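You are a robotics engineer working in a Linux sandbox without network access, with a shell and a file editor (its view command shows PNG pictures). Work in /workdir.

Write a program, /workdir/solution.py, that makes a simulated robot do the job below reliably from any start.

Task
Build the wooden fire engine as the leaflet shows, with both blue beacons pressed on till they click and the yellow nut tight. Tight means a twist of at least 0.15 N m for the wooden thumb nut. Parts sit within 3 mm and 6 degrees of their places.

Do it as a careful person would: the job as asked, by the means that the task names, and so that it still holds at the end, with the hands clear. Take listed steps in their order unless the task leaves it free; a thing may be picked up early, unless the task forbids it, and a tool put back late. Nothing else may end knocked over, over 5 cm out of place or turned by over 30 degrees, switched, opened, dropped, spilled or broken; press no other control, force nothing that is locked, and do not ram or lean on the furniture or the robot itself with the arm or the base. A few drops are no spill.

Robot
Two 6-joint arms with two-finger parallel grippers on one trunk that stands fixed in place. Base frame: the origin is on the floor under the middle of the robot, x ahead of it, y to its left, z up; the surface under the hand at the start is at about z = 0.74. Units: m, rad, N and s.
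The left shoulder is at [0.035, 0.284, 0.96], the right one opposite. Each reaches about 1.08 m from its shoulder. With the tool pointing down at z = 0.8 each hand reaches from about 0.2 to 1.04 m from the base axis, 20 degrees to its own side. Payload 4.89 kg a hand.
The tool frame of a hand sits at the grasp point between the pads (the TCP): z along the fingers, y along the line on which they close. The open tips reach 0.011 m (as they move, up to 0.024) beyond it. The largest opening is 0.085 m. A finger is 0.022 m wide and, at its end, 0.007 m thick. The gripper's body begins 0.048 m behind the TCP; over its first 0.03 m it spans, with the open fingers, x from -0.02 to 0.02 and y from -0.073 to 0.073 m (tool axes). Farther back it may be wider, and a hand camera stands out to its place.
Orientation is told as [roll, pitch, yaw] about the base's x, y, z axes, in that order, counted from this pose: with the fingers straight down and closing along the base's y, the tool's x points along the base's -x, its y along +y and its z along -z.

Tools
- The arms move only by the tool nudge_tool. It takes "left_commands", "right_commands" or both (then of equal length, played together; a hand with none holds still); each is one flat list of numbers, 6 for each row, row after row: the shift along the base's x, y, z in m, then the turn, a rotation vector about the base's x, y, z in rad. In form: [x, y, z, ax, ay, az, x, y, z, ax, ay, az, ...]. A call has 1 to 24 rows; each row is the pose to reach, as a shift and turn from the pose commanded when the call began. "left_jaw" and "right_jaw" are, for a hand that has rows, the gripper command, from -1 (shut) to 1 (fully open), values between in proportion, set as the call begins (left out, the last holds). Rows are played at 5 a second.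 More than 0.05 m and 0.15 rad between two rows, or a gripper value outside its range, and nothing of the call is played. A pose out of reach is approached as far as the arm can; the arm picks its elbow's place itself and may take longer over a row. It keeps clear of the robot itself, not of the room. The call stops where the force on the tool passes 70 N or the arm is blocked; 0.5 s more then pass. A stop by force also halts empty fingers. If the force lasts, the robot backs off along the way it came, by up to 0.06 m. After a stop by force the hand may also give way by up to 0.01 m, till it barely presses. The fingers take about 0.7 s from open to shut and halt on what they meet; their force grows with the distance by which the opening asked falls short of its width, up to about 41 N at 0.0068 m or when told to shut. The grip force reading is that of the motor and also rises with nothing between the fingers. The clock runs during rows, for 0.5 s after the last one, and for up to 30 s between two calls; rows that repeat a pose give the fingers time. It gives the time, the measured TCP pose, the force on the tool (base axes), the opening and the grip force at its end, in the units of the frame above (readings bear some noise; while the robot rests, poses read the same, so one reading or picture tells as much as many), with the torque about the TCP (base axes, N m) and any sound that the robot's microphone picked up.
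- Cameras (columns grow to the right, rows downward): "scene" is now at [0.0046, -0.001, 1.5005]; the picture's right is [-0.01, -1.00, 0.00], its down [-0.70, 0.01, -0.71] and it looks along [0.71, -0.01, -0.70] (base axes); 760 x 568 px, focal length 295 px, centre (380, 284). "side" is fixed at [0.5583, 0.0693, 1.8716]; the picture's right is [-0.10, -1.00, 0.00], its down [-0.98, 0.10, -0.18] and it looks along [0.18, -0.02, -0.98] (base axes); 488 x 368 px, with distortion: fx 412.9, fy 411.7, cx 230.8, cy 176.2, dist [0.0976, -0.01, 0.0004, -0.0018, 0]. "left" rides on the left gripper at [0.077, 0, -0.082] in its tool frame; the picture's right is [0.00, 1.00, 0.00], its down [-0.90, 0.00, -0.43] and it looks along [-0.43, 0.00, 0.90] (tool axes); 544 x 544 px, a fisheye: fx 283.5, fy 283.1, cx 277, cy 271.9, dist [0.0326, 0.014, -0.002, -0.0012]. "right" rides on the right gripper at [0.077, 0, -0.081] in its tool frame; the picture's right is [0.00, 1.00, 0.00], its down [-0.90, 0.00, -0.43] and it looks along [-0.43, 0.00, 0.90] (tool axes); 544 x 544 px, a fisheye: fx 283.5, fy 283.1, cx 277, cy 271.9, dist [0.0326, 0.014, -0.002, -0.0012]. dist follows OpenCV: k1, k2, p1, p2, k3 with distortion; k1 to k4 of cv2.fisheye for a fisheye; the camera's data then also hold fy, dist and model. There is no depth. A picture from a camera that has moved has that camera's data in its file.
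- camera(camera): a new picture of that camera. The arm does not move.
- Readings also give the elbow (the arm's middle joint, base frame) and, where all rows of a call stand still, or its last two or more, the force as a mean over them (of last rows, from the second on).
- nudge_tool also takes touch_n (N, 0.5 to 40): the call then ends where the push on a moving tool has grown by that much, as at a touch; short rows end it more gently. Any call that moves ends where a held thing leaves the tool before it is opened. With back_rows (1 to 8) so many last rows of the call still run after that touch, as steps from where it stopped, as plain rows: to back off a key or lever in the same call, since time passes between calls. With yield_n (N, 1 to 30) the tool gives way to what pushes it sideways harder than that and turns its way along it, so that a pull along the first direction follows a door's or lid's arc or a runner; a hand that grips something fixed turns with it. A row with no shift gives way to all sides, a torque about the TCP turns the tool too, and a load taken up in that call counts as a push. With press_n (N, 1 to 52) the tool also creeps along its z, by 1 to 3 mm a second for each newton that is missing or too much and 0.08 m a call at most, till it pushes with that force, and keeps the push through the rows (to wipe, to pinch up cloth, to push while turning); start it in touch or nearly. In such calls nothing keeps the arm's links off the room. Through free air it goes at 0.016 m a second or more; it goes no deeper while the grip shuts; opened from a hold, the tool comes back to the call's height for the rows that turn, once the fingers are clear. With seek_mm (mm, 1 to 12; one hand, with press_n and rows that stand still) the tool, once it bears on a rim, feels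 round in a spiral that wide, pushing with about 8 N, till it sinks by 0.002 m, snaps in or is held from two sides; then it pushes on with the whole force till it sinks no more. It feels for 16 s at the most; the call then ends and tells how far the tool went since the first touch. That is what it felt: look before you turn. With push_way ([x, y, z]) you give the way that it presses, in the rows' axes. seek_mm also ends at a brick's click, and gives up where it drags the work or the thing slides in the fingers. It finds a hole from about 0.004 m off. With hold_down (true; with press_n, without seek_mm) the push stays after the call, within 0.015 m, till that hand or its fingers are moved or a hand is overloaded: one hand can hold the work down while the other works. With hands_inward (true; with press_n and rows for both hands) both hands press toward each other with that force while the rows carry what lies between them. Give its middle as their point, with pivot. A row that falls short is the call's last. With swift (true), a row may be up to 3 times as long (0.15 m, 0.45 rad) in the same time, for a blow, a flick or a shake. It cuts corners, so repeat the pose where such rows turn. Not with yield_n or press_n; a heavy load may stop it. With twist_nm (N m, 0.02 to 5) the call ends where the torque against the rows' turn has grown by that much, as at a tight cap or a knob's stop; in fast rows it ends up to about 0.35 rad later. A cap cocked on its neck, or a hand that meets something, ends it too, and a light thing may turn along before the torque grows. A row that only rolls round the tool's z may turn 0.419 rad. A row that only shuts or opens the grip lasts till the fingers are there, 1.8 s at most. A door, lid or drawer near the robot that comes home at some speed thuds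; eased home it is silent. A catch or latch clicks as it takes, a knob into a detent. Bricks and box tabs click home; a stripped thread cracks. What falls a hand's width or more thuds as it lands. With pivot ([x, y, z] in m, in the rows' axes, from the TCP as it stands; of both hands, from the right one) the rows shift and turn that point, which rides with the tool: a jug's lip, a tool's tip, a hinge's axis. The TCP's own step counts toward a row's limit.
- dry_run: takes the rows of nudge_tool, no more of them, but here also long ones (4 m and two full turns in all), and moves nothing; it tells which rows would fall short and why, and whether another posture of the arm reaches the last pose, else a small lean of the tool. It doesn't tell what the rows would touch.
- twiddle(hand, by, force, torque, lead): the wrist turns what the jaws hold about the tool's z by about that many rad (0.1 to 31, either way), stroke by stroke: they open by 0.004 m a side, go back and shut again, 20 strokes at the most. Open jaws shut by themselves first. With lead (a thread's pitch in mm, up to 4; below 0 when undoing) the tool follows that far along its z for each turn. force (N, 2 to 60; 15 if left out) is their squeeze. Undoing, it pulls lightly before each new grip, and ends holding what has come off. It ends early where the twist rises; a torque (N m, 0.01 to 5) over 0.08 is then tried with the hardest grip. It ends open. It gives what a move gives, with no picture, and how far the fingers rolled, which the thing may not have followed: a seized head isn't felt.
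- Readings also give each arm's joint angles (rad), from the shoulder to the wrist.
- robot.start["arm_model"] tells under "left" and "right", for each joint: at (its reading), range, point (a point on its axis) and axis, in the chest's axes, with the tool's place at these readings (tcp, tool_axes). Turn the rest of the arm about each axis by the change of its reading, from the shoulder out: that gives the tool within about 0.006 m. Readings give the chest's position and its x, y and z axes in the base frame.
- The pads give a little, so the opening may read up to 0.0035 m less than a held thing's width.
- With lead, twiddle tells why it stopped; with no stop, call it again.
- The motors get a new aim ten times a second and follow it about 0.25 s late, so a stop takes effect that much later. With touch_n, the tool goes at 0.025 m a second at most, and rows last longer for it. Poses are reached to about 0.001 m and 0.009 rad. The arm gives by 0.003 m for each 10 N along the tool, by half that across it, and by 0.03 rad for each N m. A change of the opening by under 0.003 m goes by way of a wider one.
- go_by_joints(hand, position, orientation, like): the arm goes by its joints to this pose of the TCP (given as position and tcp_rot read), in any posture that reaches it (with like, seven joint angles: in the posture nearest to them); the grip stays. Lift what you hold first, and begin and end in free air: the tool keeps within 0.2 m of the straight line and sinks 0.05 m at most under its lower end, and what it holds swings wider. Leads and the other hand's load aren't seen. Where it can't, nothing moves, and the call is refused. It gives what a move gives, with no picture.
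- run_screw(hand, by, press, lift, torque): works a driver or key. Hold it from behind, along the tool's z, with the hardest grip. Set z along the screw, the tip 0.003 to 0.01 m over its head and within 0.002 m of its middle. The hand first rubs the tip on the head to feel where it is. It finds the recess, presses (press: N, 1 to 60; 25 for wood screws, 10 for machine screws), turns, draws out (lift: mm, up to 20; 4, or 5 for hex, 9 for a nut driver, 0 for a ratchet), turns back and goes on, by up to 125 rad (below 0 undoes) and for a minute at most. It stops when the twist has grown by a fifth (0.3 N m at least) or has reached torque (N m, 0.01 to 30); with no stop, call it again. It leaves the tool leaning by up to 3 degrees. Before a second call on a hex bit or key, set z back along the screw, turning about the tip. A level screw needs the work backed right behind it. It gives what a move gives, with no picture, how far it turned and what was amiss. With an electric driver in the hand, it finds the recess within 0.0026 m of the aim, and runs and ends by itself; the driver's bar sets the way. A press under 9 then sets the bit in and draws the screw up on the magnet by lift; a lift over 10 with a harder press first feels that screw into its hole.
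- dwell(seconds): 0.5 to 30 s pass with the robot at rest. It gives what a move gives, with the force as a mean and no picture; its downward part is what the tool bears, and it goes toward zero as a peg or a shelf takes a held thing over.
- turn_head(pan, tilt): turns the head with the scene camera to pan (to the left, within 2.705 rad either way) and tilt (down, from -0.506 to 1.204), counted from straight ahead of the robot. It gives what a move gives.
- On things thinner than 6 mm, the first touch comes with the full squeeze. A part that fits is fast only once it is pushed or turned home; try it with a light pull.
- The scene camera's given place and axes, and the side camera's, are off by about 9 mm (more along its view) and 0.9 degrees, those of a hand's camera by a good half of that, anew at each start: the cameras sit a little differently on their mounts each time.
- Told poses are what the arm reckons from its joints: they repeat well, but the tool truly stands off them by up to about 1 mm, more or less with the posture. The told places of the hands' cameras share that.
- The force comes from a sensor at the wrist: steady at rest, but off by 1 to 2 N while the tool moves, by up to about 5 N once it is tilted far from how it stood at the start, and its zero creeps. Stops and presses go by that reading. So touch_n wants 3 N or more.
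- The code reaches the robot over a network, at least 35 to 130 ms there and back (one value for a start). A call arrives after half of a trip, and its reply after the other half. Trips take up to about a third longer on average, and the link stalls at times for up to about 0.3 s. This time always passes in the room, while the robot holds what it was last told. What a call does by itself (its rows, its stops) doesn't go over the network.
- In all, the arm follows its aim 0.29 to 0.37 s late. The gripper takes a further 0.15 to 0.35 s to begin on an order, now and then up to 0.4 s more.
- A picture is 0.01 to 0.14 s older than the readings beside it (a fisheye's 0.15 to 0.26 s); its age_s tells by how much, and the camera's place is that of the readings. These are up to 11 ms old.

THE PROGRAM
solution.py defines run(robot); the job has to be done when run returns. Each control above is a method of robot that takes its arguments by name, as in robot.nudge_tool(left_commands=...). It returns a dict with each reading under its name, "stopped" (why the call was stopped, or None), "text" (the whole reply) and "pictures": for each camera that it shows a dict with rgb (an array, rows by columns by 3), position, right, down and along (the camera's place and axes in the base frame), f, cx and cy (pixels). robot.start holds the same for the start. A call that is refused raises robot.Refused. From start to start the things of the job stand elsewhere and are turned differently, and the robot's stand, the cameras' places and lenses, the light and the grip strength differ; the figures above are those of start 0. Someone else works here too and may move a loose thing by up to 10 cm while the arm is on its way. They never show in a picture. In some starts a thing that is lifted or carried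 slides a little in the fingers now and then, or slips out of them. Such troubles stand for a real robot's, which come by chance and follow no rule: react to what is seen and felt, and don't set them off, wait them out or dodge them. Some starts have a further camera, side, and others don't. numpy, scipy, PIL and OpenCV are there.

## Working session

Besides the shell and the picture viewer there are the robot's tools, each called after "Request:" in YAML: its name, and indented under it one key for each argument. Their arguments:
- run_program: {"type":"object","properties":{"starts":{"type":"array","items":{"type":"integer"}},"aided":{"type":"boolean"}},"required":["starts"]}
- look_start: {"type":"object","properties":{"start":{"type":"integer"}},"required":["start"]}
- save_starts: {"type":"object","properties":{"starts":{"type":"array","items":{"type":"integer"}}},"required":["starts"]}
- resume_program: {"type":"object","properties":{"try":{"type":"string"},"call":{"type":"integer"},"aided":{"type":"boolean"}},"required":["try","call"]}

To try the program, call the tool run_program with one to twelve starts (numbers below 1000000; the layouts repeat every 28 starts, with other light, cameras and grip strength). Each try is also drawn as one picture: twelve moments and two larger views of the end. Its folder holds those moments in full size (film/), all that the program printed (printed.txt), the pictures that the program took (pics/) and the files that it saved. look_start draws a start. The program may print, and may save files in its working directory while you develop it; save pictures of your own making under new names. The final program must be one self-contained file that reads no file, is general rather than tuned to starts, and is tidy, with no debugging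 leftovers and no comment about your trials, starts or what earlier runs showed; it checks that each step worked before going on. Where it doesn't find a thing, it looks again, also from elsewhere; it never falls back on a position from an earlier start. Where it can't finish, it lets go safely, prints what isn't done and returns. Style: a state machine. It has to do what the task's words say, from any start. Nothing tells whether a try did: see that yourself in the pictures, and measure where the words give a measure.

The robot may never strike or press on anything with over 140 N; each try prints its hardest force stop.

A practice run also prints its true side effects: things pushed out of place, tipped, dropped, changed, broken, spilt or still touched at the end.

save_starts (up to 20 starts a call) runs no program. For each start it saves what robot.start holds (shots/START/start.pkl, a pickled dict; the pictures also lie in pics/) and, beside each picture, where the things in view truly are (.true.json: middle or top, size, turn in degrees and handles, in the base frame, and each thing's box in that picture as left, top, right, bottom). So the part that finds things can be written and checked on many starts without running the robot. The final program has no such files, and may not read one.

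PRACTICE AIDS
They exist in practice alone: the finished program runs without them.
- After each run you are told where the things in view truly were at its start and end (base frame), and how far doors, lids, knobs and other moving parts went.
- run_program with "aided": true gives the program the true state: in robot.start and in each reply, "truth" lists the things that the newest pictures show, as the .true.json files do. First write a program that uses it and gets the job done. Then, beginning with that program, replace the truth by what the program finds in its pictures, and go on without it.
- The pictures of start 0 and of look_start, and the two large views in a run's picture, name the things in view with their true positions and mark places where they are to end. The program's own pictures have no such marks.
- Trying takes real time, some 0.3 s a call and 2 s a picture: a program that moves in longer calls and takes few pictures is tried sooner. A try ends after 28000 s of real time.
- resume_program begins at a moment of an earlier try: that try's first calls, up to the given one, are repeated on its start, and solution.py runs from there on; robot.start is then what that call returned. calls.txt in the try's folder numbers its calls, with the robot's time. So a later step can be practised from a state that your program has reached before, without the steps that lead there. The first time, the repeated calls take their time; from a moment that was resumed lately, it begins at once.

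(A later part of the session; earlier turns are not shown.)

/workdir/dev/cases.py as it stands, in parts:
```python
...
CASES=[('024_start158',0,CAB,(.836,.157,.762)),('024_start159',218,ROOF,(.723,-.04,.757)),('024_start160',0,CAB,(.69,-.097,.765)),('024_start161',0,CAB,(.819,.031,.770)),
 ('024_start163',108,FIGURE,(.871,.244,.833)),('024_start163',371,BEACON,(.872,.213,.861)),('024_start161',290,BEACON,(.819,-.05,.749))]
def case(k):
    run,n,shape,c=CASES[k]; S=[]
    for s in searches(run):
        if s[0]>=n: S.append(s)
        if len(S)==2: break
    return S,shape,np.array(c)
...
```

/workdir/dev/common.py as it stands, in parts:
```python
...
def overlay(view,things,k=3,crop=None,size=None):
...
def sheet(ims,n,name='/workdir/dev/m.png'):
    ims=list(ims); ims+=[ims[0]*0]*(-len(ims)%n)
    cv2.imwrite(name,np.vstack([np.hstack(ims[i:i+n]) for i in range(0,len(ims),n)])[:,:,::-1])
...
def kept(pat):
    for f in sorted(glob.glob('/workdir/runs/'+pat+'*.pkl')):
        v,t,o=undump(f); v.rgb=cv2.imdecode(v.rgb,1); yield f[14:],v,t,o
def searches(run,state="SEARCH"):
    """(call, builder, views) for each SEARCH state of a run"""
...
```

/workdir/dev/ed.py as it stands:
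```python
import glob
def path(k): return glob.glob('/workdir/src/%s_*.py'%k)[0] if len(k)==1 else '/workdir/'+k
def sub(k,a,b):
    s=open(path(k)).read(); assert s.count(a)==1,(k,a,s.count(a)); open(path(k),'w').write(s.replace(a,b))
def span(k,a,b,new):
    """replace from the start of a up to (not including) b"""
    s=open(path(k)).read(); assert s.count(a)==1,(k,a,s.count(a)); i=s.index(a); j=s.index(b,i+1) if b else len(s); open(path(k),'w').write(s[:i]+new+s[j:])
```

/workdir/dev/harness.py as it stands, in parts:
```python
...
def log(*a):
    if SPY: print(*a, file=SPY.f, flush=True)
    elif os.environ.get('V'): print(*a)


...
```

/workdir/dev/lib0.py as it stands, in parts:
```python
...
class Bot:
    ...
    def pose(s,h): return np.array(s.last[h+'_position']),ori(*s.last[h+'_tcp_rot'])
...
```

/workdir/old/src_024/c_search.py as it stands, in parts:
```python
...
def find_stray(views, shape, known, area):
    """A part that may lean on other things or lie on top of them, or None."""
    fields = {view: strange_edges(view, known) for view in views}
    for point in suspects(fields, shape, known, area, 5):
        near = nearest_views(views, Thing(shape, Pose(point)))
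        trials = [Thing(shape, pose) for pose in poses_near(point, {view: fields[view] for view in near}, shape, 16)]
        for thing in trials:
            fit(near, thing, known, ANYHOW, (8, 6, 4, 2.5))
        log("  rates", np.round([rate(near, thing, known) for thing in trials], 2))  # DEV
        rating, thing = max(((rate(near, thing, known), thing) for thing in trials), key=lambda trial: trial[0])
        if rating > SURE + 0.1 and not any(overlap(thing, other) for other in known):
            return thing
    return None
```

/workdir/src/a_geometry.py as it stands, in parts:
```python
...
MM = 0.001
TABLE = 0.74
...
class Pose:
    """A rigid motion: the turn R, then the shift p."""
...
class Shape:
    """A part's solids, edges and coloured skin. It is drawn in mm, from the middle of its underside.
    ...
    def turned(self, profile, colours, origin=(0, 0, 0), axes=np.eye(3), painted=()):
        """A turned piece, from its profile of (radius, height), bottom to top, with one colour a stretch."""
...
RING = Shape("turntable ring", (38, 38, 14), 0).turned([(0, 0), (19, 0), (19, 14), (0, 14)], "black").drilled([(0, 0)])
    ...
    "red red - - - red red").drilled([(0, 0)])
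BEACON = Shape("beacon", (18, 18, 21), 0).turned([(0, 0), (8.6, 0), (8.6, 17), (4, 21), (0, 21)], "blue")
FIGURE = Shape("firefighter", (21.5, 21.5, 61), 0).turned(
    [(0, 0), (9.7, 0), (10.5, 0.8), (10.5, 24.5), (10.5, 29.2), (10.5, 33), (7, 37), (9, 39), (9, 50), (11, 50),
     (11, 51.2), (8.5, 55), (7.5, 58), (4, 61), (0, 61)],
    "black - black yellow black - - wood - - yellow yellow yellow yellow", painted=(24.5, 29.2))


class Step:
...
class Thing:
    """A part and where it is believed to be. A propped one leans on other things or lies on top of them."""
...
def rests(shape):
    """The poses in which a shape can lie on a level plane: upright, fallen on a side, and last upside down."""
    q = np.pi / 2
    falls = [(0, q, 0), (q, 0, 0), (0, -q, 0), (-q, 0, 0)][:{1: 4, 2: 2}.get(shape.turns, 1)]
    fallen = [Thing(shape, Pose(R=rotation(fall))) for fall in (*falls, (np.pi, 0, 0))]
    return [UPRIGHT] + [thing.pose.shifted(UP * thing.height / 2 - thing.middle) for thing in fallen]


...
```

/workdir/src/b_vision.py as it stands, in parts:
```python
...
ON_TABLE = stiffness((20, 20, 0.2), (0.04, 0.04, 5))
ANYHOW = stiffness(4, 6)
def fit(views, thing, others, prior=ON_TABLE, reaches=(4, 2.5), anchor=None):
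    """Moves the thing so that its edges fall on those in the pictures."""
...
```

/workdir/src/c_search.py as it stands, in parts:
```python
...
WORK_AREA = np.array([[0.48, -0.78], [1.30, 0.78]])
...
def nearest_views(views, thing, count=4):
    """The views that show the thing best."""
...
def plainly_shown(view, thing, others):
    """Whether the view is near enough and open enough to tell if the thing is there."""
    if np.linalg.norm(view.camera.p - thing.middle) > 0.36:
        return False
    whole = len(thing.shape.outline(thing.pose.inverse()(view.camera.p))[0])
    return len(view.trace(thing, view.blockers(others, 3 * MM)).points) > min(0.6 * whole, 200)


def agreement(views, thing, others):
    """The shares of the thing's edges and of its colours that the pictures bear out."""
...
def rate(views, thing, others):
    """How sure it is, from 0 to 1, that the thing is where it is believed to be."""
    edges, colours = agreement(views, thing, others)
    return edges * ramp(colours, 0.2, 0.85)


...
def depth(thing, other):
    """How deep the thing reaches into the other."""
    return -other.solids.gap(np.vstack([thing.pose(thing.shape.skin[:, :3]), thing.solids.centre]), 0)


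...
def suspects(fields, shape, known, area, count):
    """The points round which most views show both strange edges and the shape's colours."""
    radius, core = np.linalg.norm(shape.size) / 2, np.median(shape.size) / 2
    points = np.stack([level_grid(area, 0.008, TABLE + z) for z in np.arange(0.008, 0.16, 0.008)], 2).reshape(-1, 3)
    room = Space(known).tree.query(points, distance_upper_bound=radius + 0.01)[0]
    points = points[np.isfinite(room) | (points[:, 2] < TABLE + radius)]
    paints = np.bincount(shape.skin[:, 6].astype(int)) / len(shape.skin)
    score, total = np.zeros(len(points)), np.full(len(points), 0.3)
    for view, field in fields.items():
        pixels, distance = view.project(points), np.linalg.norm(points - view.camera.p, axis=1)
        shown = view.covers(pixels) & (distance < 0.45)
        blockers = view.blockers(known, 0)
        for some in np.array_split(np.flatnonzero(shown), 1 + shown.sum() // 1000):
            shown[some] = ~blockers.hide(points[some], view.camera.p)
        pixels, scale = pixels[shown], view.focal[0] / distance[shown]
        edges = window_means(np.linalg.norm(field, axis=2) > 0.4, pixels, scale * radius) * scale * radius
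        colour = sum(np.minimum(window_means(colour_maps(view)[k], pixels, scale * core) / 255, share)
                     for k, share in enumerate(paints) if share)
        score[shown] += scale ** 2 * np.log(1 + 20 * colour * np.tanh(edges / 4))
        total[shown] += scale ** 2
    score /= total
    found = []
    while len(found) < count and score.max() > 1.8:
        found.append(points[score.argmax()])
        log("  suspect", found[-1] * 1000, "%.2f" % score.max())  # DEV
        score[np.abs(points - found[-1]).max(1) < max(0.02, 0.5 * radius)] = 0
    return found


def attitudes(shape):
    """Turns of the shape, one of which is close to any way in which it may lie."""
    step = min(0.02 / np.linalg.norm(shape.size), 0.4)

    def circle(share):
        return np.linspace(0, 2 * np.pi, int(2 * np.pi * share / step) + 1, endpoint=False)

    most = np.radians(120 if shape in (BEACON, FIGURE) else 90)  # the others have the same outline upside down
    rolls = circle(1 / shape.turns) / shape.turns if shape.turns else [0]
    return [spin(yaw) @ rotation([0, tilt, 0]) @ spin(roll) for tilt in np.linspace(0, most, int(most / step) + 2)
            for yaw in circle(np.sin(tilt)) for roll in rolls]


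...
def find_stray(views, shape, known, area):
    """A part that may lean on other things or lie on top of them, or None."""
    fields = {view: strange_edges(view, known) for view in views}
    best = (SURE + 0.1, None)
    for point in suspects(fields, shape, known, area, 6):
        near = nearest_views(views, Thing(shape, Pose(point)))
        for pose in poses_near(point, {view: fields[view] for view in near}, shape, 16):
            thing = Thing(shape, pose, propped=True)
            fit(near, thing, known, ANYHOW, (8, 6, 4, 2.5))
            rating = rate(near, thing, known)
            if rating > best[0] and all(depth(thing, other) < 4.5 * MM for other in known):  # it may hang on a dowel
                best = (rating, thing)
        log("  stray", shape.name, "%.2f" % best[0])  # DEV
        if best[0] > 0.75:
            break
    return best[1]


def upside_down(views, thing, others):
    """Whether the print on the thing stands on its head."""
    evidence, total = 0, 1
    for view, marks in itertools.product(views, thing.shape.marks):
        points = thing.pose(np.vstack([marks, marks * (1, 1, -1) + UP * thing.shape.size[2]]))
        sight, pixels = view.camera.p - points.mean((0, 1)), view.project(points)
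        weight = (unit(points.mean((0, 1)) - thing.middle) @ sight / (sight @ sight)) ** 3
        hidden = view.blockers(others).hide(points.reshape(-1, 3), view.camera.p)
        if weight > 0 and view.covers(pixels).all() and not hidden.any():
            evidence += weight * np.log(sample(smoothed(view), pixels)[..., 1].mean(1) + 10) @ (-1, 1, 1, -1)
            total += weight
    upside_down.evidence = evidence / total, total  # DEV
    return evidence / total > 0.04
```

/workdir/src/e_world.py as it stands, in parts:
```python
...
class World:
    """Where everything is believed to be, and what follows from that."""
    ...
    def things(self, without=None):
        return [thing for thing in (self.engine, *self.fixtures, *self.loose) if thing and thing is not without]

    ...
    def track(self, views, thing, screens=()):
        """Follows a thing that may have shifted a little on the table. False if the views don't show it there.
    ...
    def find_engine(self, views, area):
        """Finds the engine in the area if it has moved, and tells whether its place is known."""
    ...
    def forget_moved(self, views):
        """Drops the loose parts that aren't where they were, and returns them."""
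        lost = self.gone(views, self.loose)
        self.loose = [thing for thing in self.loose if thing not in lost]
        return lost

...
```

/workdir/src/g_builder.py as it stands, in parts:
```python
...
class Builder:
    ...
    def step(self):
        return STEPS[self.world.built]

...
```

View /workdir/dev/m.png

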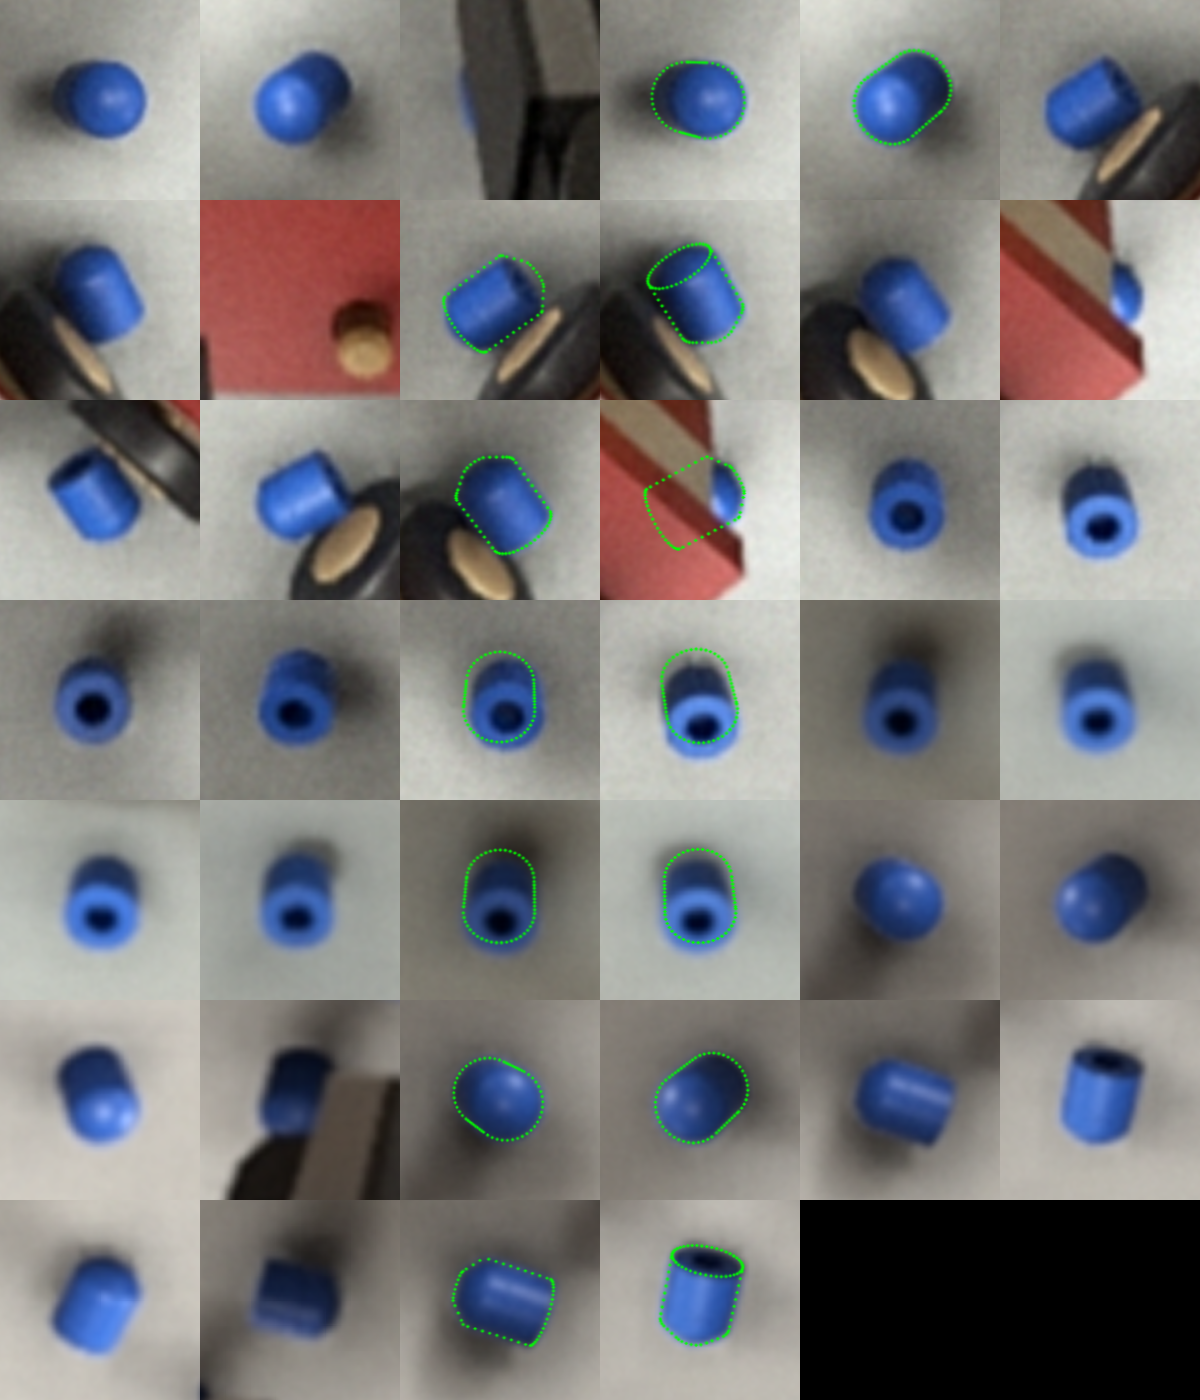

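```bash
cd /workdir/dev; export OMP_NUM_THREADS=1; cat > t2.py <<'E'
exec(open('/workdir/dev/common.py').read())
ims=[]; os.environ['V']='1'
for run,at in (('043_start256',(35,4,82)),('043_start263',(29,-20,82))):
    for n,b,V in [s for s in searches(run) if s[1].step.shape is RING and s[0]>470][:1]:
        w=b.world; place=b.doubts[-1] if b.doubts else None
        area=place[:2]+[[-.22],[.22]]
        w.forget_moved(V); w.find_engine(V,area)
        known=w.things()
        t=Thing(RING,w.engine.pose@Pose(np.array(at)*MM),True); near=nearest_views(V,t); fit(near,t,known,ANYHOW,(8,6,4,2.5))
        print(run,n,'true',t.middle*1000,agreement(near,t,known),rate(near,t,known),[depth(t,o) for o in known[:1]])
        f=find_stray(V,RING,known,area)
        if f: print('found',f.middle*1000,np.degrees(f.pose.tilt))
        ims+=[overlay(v,[],4,(t.middle,.05),300) for v in near]+[overlay(v,[t],4,(t.middle,.05),300) for v in near]
        if f: ims+=[overlay(v,[f],4,(f.middle,.05),300) for v in near]
sheet(ims,4)
E
python t2.py 2>&1 | grep -v track; grep -n "^missing" /workdir/runs/043_start256/log.txt | tail -3 | grep -o "('turntable ring[^)]*)[^)]*)"; grep -n "^missing" /workdir/runs/043_start263/log.txt | tail -3 | grep -o "('turntable ring[^)]*)[^)]*)"
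```

```text
043_start256 481 true [875.39   5.06 828.49] (np.float64(0.8045073568367227), np.float64(0.8199346405228759)) 0.7672953523978197 [np.float64(0.0005145007610738396)]
  suspect [ 715.03 -132.87  764.  ] 2.78
  suspect [ 851.03 -116.87  748.  ] 2.77
  suspect [ 715.03 -180.87  748.  ] 2.76
  suspect [ 723.03 -156.87  764.  ] 2.73
  suspect [835.03 -68.87 748.  ] 2.71
  suspect [ 875.03 -116.87  748.  ] 2.68
  stray turntable ring 0.52
  stray turntable ring 0.52
  stray turntable ring 0.52
  stray turntable ring 0.52
  stray turntable ring 0.52
  stray turntable ring 0.52
043_start263 495 true [ 861.4  -162.24  829.  ] (np.float64(0.8849892835787552), np.float64(0.8444293324266121)) 0.8774046972636355 [np.float64(0.00012552242206775432)]
  suspect [ 840.08 -220.98  748.  ] 2.94
  suspect [ 920.08 -252.98  748.  ] 2.93
  suspect [ 912.08 -276.98  748.  ] 2.89
  suspect [ 832.08 -196.98  748.  ] 2.83
  suspect [ 960.08 -100.98  756.  ] 2.78
  suspect [ 952.08 -108.98  780.  ] 2.77
  stray turntable ring 0.52
  stray turntable ring 0.52
  stray turntable ring 0.52
  stray turntable ring 0.52
  stray turntable ring 0.52
  stray turntable ring 0.52
('turntable ring', array([1282.16,  329.54,  736.49]), -1, 42)
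('turntable ring', array([1282.16,  329.54,  736.49]), -1, 42)
('turntable ring', array([1282.16,  329.54,  736.49]), -1, 42)
('turntable ring', array([1273.65, -453.55,  746.97]), 2, 52)
('turntable ring', array([1273.65, -453.55,  746.97]), 2, 52)
('turntable ring', array([1273.65, -453.55,  746.97]), 2, 52)
```

View /workdir/dev/m.png

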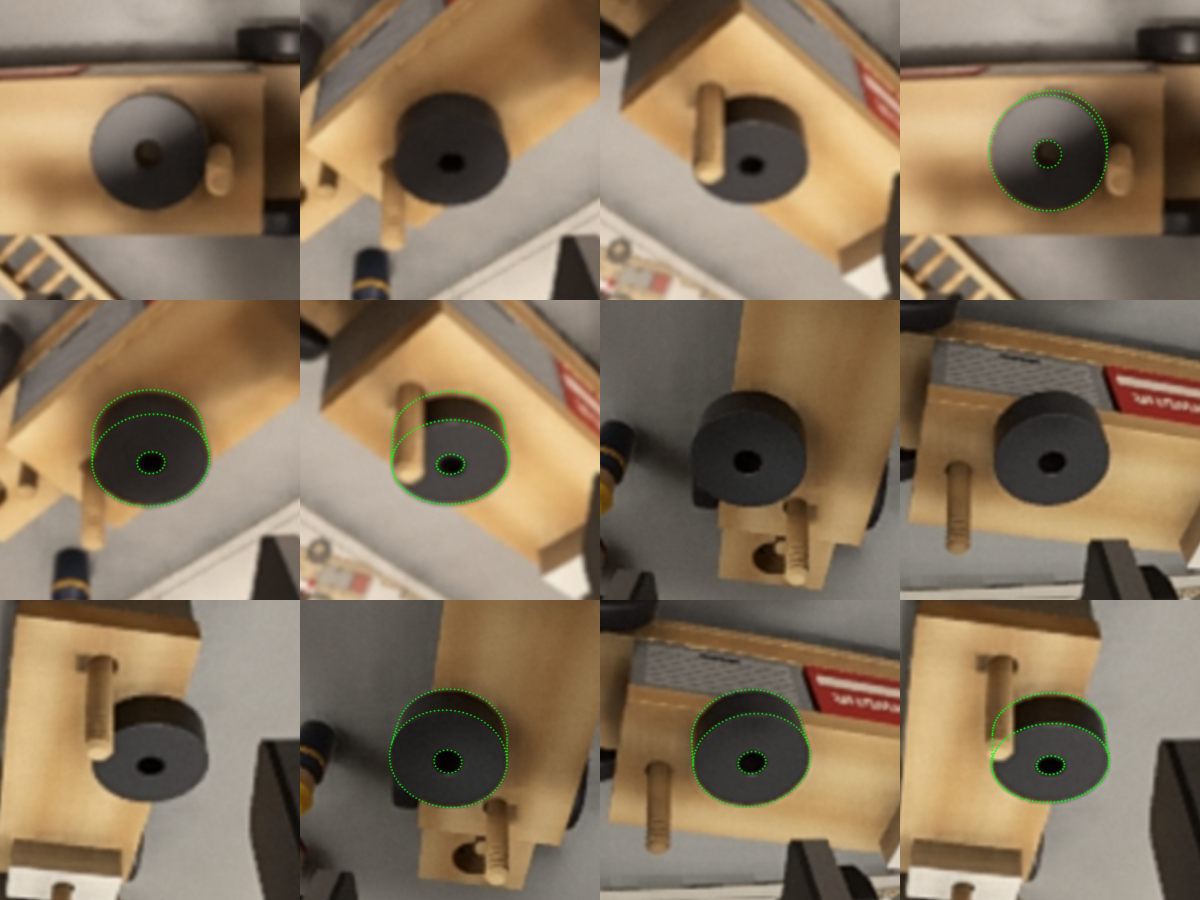

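```bash
cd /workdir/dev; export OMP_NUM_THREADS=1; cat cases.py; python - <<'E'
from ed import *
span('c',"    score /= total\n    found = []","\n\ndef attitudes",'''    score /= total
    found = []
    for floor in (TABLE, TABLE + radius + 0.02) * count:  # shadows on the table mustn't crowd out what lies higher
        best = (score * (points[:, 2] > floor)).argmax()
        if score[best] > 1.8:
            found.append(points[best])
            log("  suspect", found[-1] * 1000, "%.2f" % score[best])  # DEV
            score[np.abs(points - points[best]).max(1) < max(0.02, 0.5 * radius)] = 0
    return found
''')
sub('c','''    """The points round which most views show both strange edges and the shape's colours."""''','''    """Up to twice count points round which most views show both strange edges and the shape's colours."""''')
sub('c',"suspects(fields, shape, known, area, 6)","suspects(fields, shape, known, area, 5)")
sub('c',"""            if rating > best[0] and all(depth(thing, other) < 4.5 * MM for other in known):  # it may hang on a dowel
""","""            if (rating > best[0] and any(plainly_shown(view, thing, []) for view in near)
                    and all(depth(thing, other) < 4.5 * MM for other in known)):  # it may hang on a dowel
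""")
E
time python t2.py 2>&1 | grep -v track
```

```text
from common import *
CASES=[('024_start158',0,CAB,(.836,.157,.762)),('024_start159',218,ROOF,(.723,-.04,.757)),('024_start160',0,CAB,(.69,-.097,.765)),('024_start161',0,CAB,(.819,.031,.770)),
 ('024_start163',108,FIGURE,(.871,.244,.833)),('024_start163',371,BEACON,(.872,.213,.861)),('024_start161',290,BEACON,(.819,-.05,.749))]
def case(k):
    run,n,shape,c=CASES[k]; S=[]
    for s in searches(run):
        if s[0]>=n: S.append(s)
        if len(S)==2: break
    return S,shape,np.array(c)
if __name__=='__main__':
    ims=[]
    for k in range(len(CASES)):
        S,shape,c=case(k); print(k,[(s[0],len(s[2])) for s in S])
        V=S[0][2]+S[1][2]
        for v in nearest_views(V,Thing(shape,Pose(c)),2): ims.append(overlay(v,[],3,(c,.07),300))
    sheet(ims,6)
043_start256 481 true [875.39   5.06 828.49] (np.float64(0.8045073568367227), np.float64(0.8199346405228759)) 0.7672953523978197 [np.float64(0.0005145007610738396)]
  suspect [ 715.03 -132.87  764.  ] 2.78
  suspect [875.03   3.13 828.  ] 2.47
  suspect [ 851.03 -116.87  748.  ] 2.77
  suspect [ 811.03 -116.87  788.  ] 2.38
  suspect [ 715.03 -180.87  748.  ] 2.76
  suspect [827.03 -44.87 788.  ] 2.33
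  suspect [ 723.03 -156.87  764.  ] 2.73
  suspect [811.03  43.13 812.  ] 2.27
  suspect [835.03 -68.87 748.  ] 2.71
  suspect [811.03 -92.87 788.  ] 2.23
  stray turntable ring 0.52
  stray turntable ring 0.77
found [875.41   5.02 828.46] 0.4693389084128106
043_start263 495 true [ 861.4  -162.24  829.  ] (np.float64(0.8849892835787552), np.float64(0.8444293324266121)) 0.8774046972636355 [np.float64(0.00012552242206775432)]
  suspect [ 840.08 -220.98  748.  ] 2.94
  suspect [ 952.08 -108.98  788.  ] 2.70
  suspect [ 920.08 -252.98  748.  ] 2.93
  suspect [ 856.08 -156.98  828.  ] 2.70
  suspect [ 912.08 -276.98  748.  ] 2.89
  suspect [ 944.08 -100.98  812.  ] 2.59
  suspect [ 832.08 -196.98  748.  ] 2.83
  suspect [ 848.08 -180.98  788.  ] 2.54
  suspect [ 960.08 -100.98  756.  ] 2.78
  suspect [952.08 -84.98 788.  ] 2.47
  stray turntable ring 0.52
  stray turntable ring 0.52
  stray turntable ring 0.52
  stray turntable ring 0.89
found [ 861.38 -162.24  829.02] 0.3028309230829098
real	0m7.361s
user	0m7.100s
sys	0m0.296s
```

```bash
cd /workdir/dev; export OMP_NUM_THREADS=1; python - <<'E'
from ed import *
sub('a','''BEACON = Shape("beacon", (18, 18, 21), 0).turned([(0, 0), (8.6, 0), (8.6, 17), (4, 21), (0, 21)], "blue")''',
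'''BEACON = Shape("beacon", (18, 18, 21), 0).turned(
    [(4, 10), (4, 0), (8.6, 0), (8.6, 17), (4, 21), (0, 21)], "- blue blue blue blue")''')
sub('a','''    "black - black yellow black - - wood - - yellow yellow yellow yellow", painted=(24.5, 29.2))
''','''    "black - black yellow black - - wood - - yellow yellow yellow yellow", painted=(24.5, 29.2))
DOMED = (BEACON, FIGURE)  # the other parts have the same outline upside down
''')
sub('c',"""most = np.radians(120 if shape in (BEACON, FIGURE) else 90)  # the others have the same outline upside down""","""most = np.radians(120 if shape in DOMED else 90)""")
sub('c','''    """Whether the print on the thing stands on its head."""
''','''    """Whether the thing's top is where its bottom is believed to be, by its outline or by the print on it."""
    if thing.shape in DOMED:
        near, flipped = nearest_views(views, thing), Thing(thing.shape, thing.pose @ rests(thing.shape)[-1])
        fit(near, flipped, others, ANYHOW if thing.propped else ON_TABLE)
        upside_down.evidence = rate(near, flipped, others) - rate(near, thing, others), 0  # DEV
        return rate(near, flipped, others) > rate(near, thing, others)
''')
E
cat > t3.py <<'E'
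from cases import *
for k in range(len(CASES)):
    S,shape,c=case(k)
    for n,b,V in S[:1]:
        w=b.world; area=b.doubts[-1][:2]+[[-.22],[.22]] if b.doubts else WORK_AREA
        w.forget_moved(V); w.find_engine(V,area); t0=time.time()
        f=find_stray(V,shape,w.things(),area)
        print(k,shape.name,f and ((f.middle-c)*1000,round(np.degrees(f.pose.tilt)),upside_down(V,f,w.things()),upside_down.evidence),'%.0fs'%(time.time()-t0))
E
python t3.py
cat > t4.py <<'E'
from common import *
# flip margins in the hover views of upright parts
out={}
for f,v,t,o in list(kept('03[13]_*/views/*hover_beacon'))+list(kept('03[13]_*/views/*hover_firefighter'))+list(kept('043_*/views/*hover_beacon')):
    w=World(); w.engine=o[0]; w.loose=o[1:]+[t]
    if w.track([v],t):
        upside_down([v],t,o); out.setdefault((f[:3],t.shape.name),[]).append((round(upside_down.evidence[0],2),f[9:12]+f[18:22],round(np.degrees(t.pose.tilt))))
for k,v in out.items(): print(k,len(v),[(float(a),b,c) for a,b,c in sorted(v)[::-1][:(50 if k[0]=='043' else 6)]])
E
python t4.py
```

```text
0 cab block (array([ 0.24,  0.31, -0.26]), 11, False, (0.0, 1)) 12s
1 cab roof (array([-1.5 ,  0.61, -0.64]), 1, False, (0.0, 1)) 9s
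2 cab block (array([-0.58, -1.14, -0.51]), 0, False, (0.0, 1)) 12s
3 cab block (array([-1.28,  0.59,  0.67]), 60, False, (0.0, 1)) 60s
4 firefighter (array([ -0.98,  84.23, -84.57]), 96, np.False_, (np.float64(-0.6766990234908192), 0)) 12s
5 beacon (array([0.39, 1.5 , 1.28]), 5, np.False_, (np.float64(-0.18511574516034301), 0)) 1s
6 beacon (array([-0.11,  0.83, -1.14]), 81, np.False_, (np.float64(-0.1450654350893512), 0)) 1s
('031', 'beacon') 21 [(-0.12, '217/301', 0), (-0.12, '206/282', 0), (-0.13, '209/203', 0), (-0.14, '217/270', 0), (-0.14, '212/183', 0), (-0.14, '209/175', 0)]
('033', 'beacon') 22 [(-0.11, '241/189', 0), (-0.12, '249/182', 0), (-0.12, '226/204', 0), (-0.13, '228/168', 0), (-0.14, '226/176', 0), (-0.15, '231/276', 0)]
('031', 'firefighter') 28 [(-0.59, '223/654', 0), (-0.59, '206/115', 90), (-0.6, '217/776', 90), (-0.6, '217/758', 90), (-0.6, '206/720', 90), (-0.64, '217/826', 90)]
('033', 'firefighter') 21 [(-0.64, '224/679', 0), (-0.66, '231/125', 0), (-0.69, '230/099', 0), (-0.69, '228/822', 0), (-0.71, '227/080', 0), (-0.72, '232/078', 0)]
('043', 'beacon') 57 [(0.2, '258/489', 0), (0.18, '258/578', 0), (0.16, '264/695', 0), (0.16, '264/651', 0), (0.16, '264/400', 0), (0.15, '264/843', 0), (0.15, '264/821', 0), (0.15, '258/809', 0), (0.15, '258/294', 90), (0.14, '264/956', 0), (0.14, '264/738', 0), (0.14, '264/539', 0), (0.14, '264/517', 0), (0.14, '264/495', 0), (0.14, '258/720', 0), (0.14, '258/350', 0), (0.14, '258/121', 0), (0.14, '258/101', 0), (0.13, '264/910', 0), (0.13, '264/888', 0), (0.13, '264/717', 0), (0.13, '264/628', 0), (0.13, '258/899', 0), (0.12, '264/934', 0), (0.12, '264/866', 0), (0.12, '264/674', 0), (0.12, '264/103', 0), (0.12, '258/467', 0), (0.11, '258/697', 0), (0.11, '258/603', 0), (0.11, '258/374', 0), (0.11, '258/326',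 0), (0.11, '258/111', 0), (0.08, '258/993', 0), (-0.08, '259/231', 0), (-0.12, '261/234', 0), (-0.13, '256/235', 0), (-0.14, '264/351', 0), (-0.14, '257/261', 0), (-0.14, '256/191', 0), (-0.14, '256/169', 0), (-0.15, '264/378', 0), (-0.15, '259/294', 0), (-0.16, '258/225', 0), (-0.17, '263/241', 0), (-0.17, '261/262', 0), (-0.18, '263/271', 0), (-0.18, '259/199', 0), (-0.19, '262/267', 0), (-0.2, '263/286', 0)]
```

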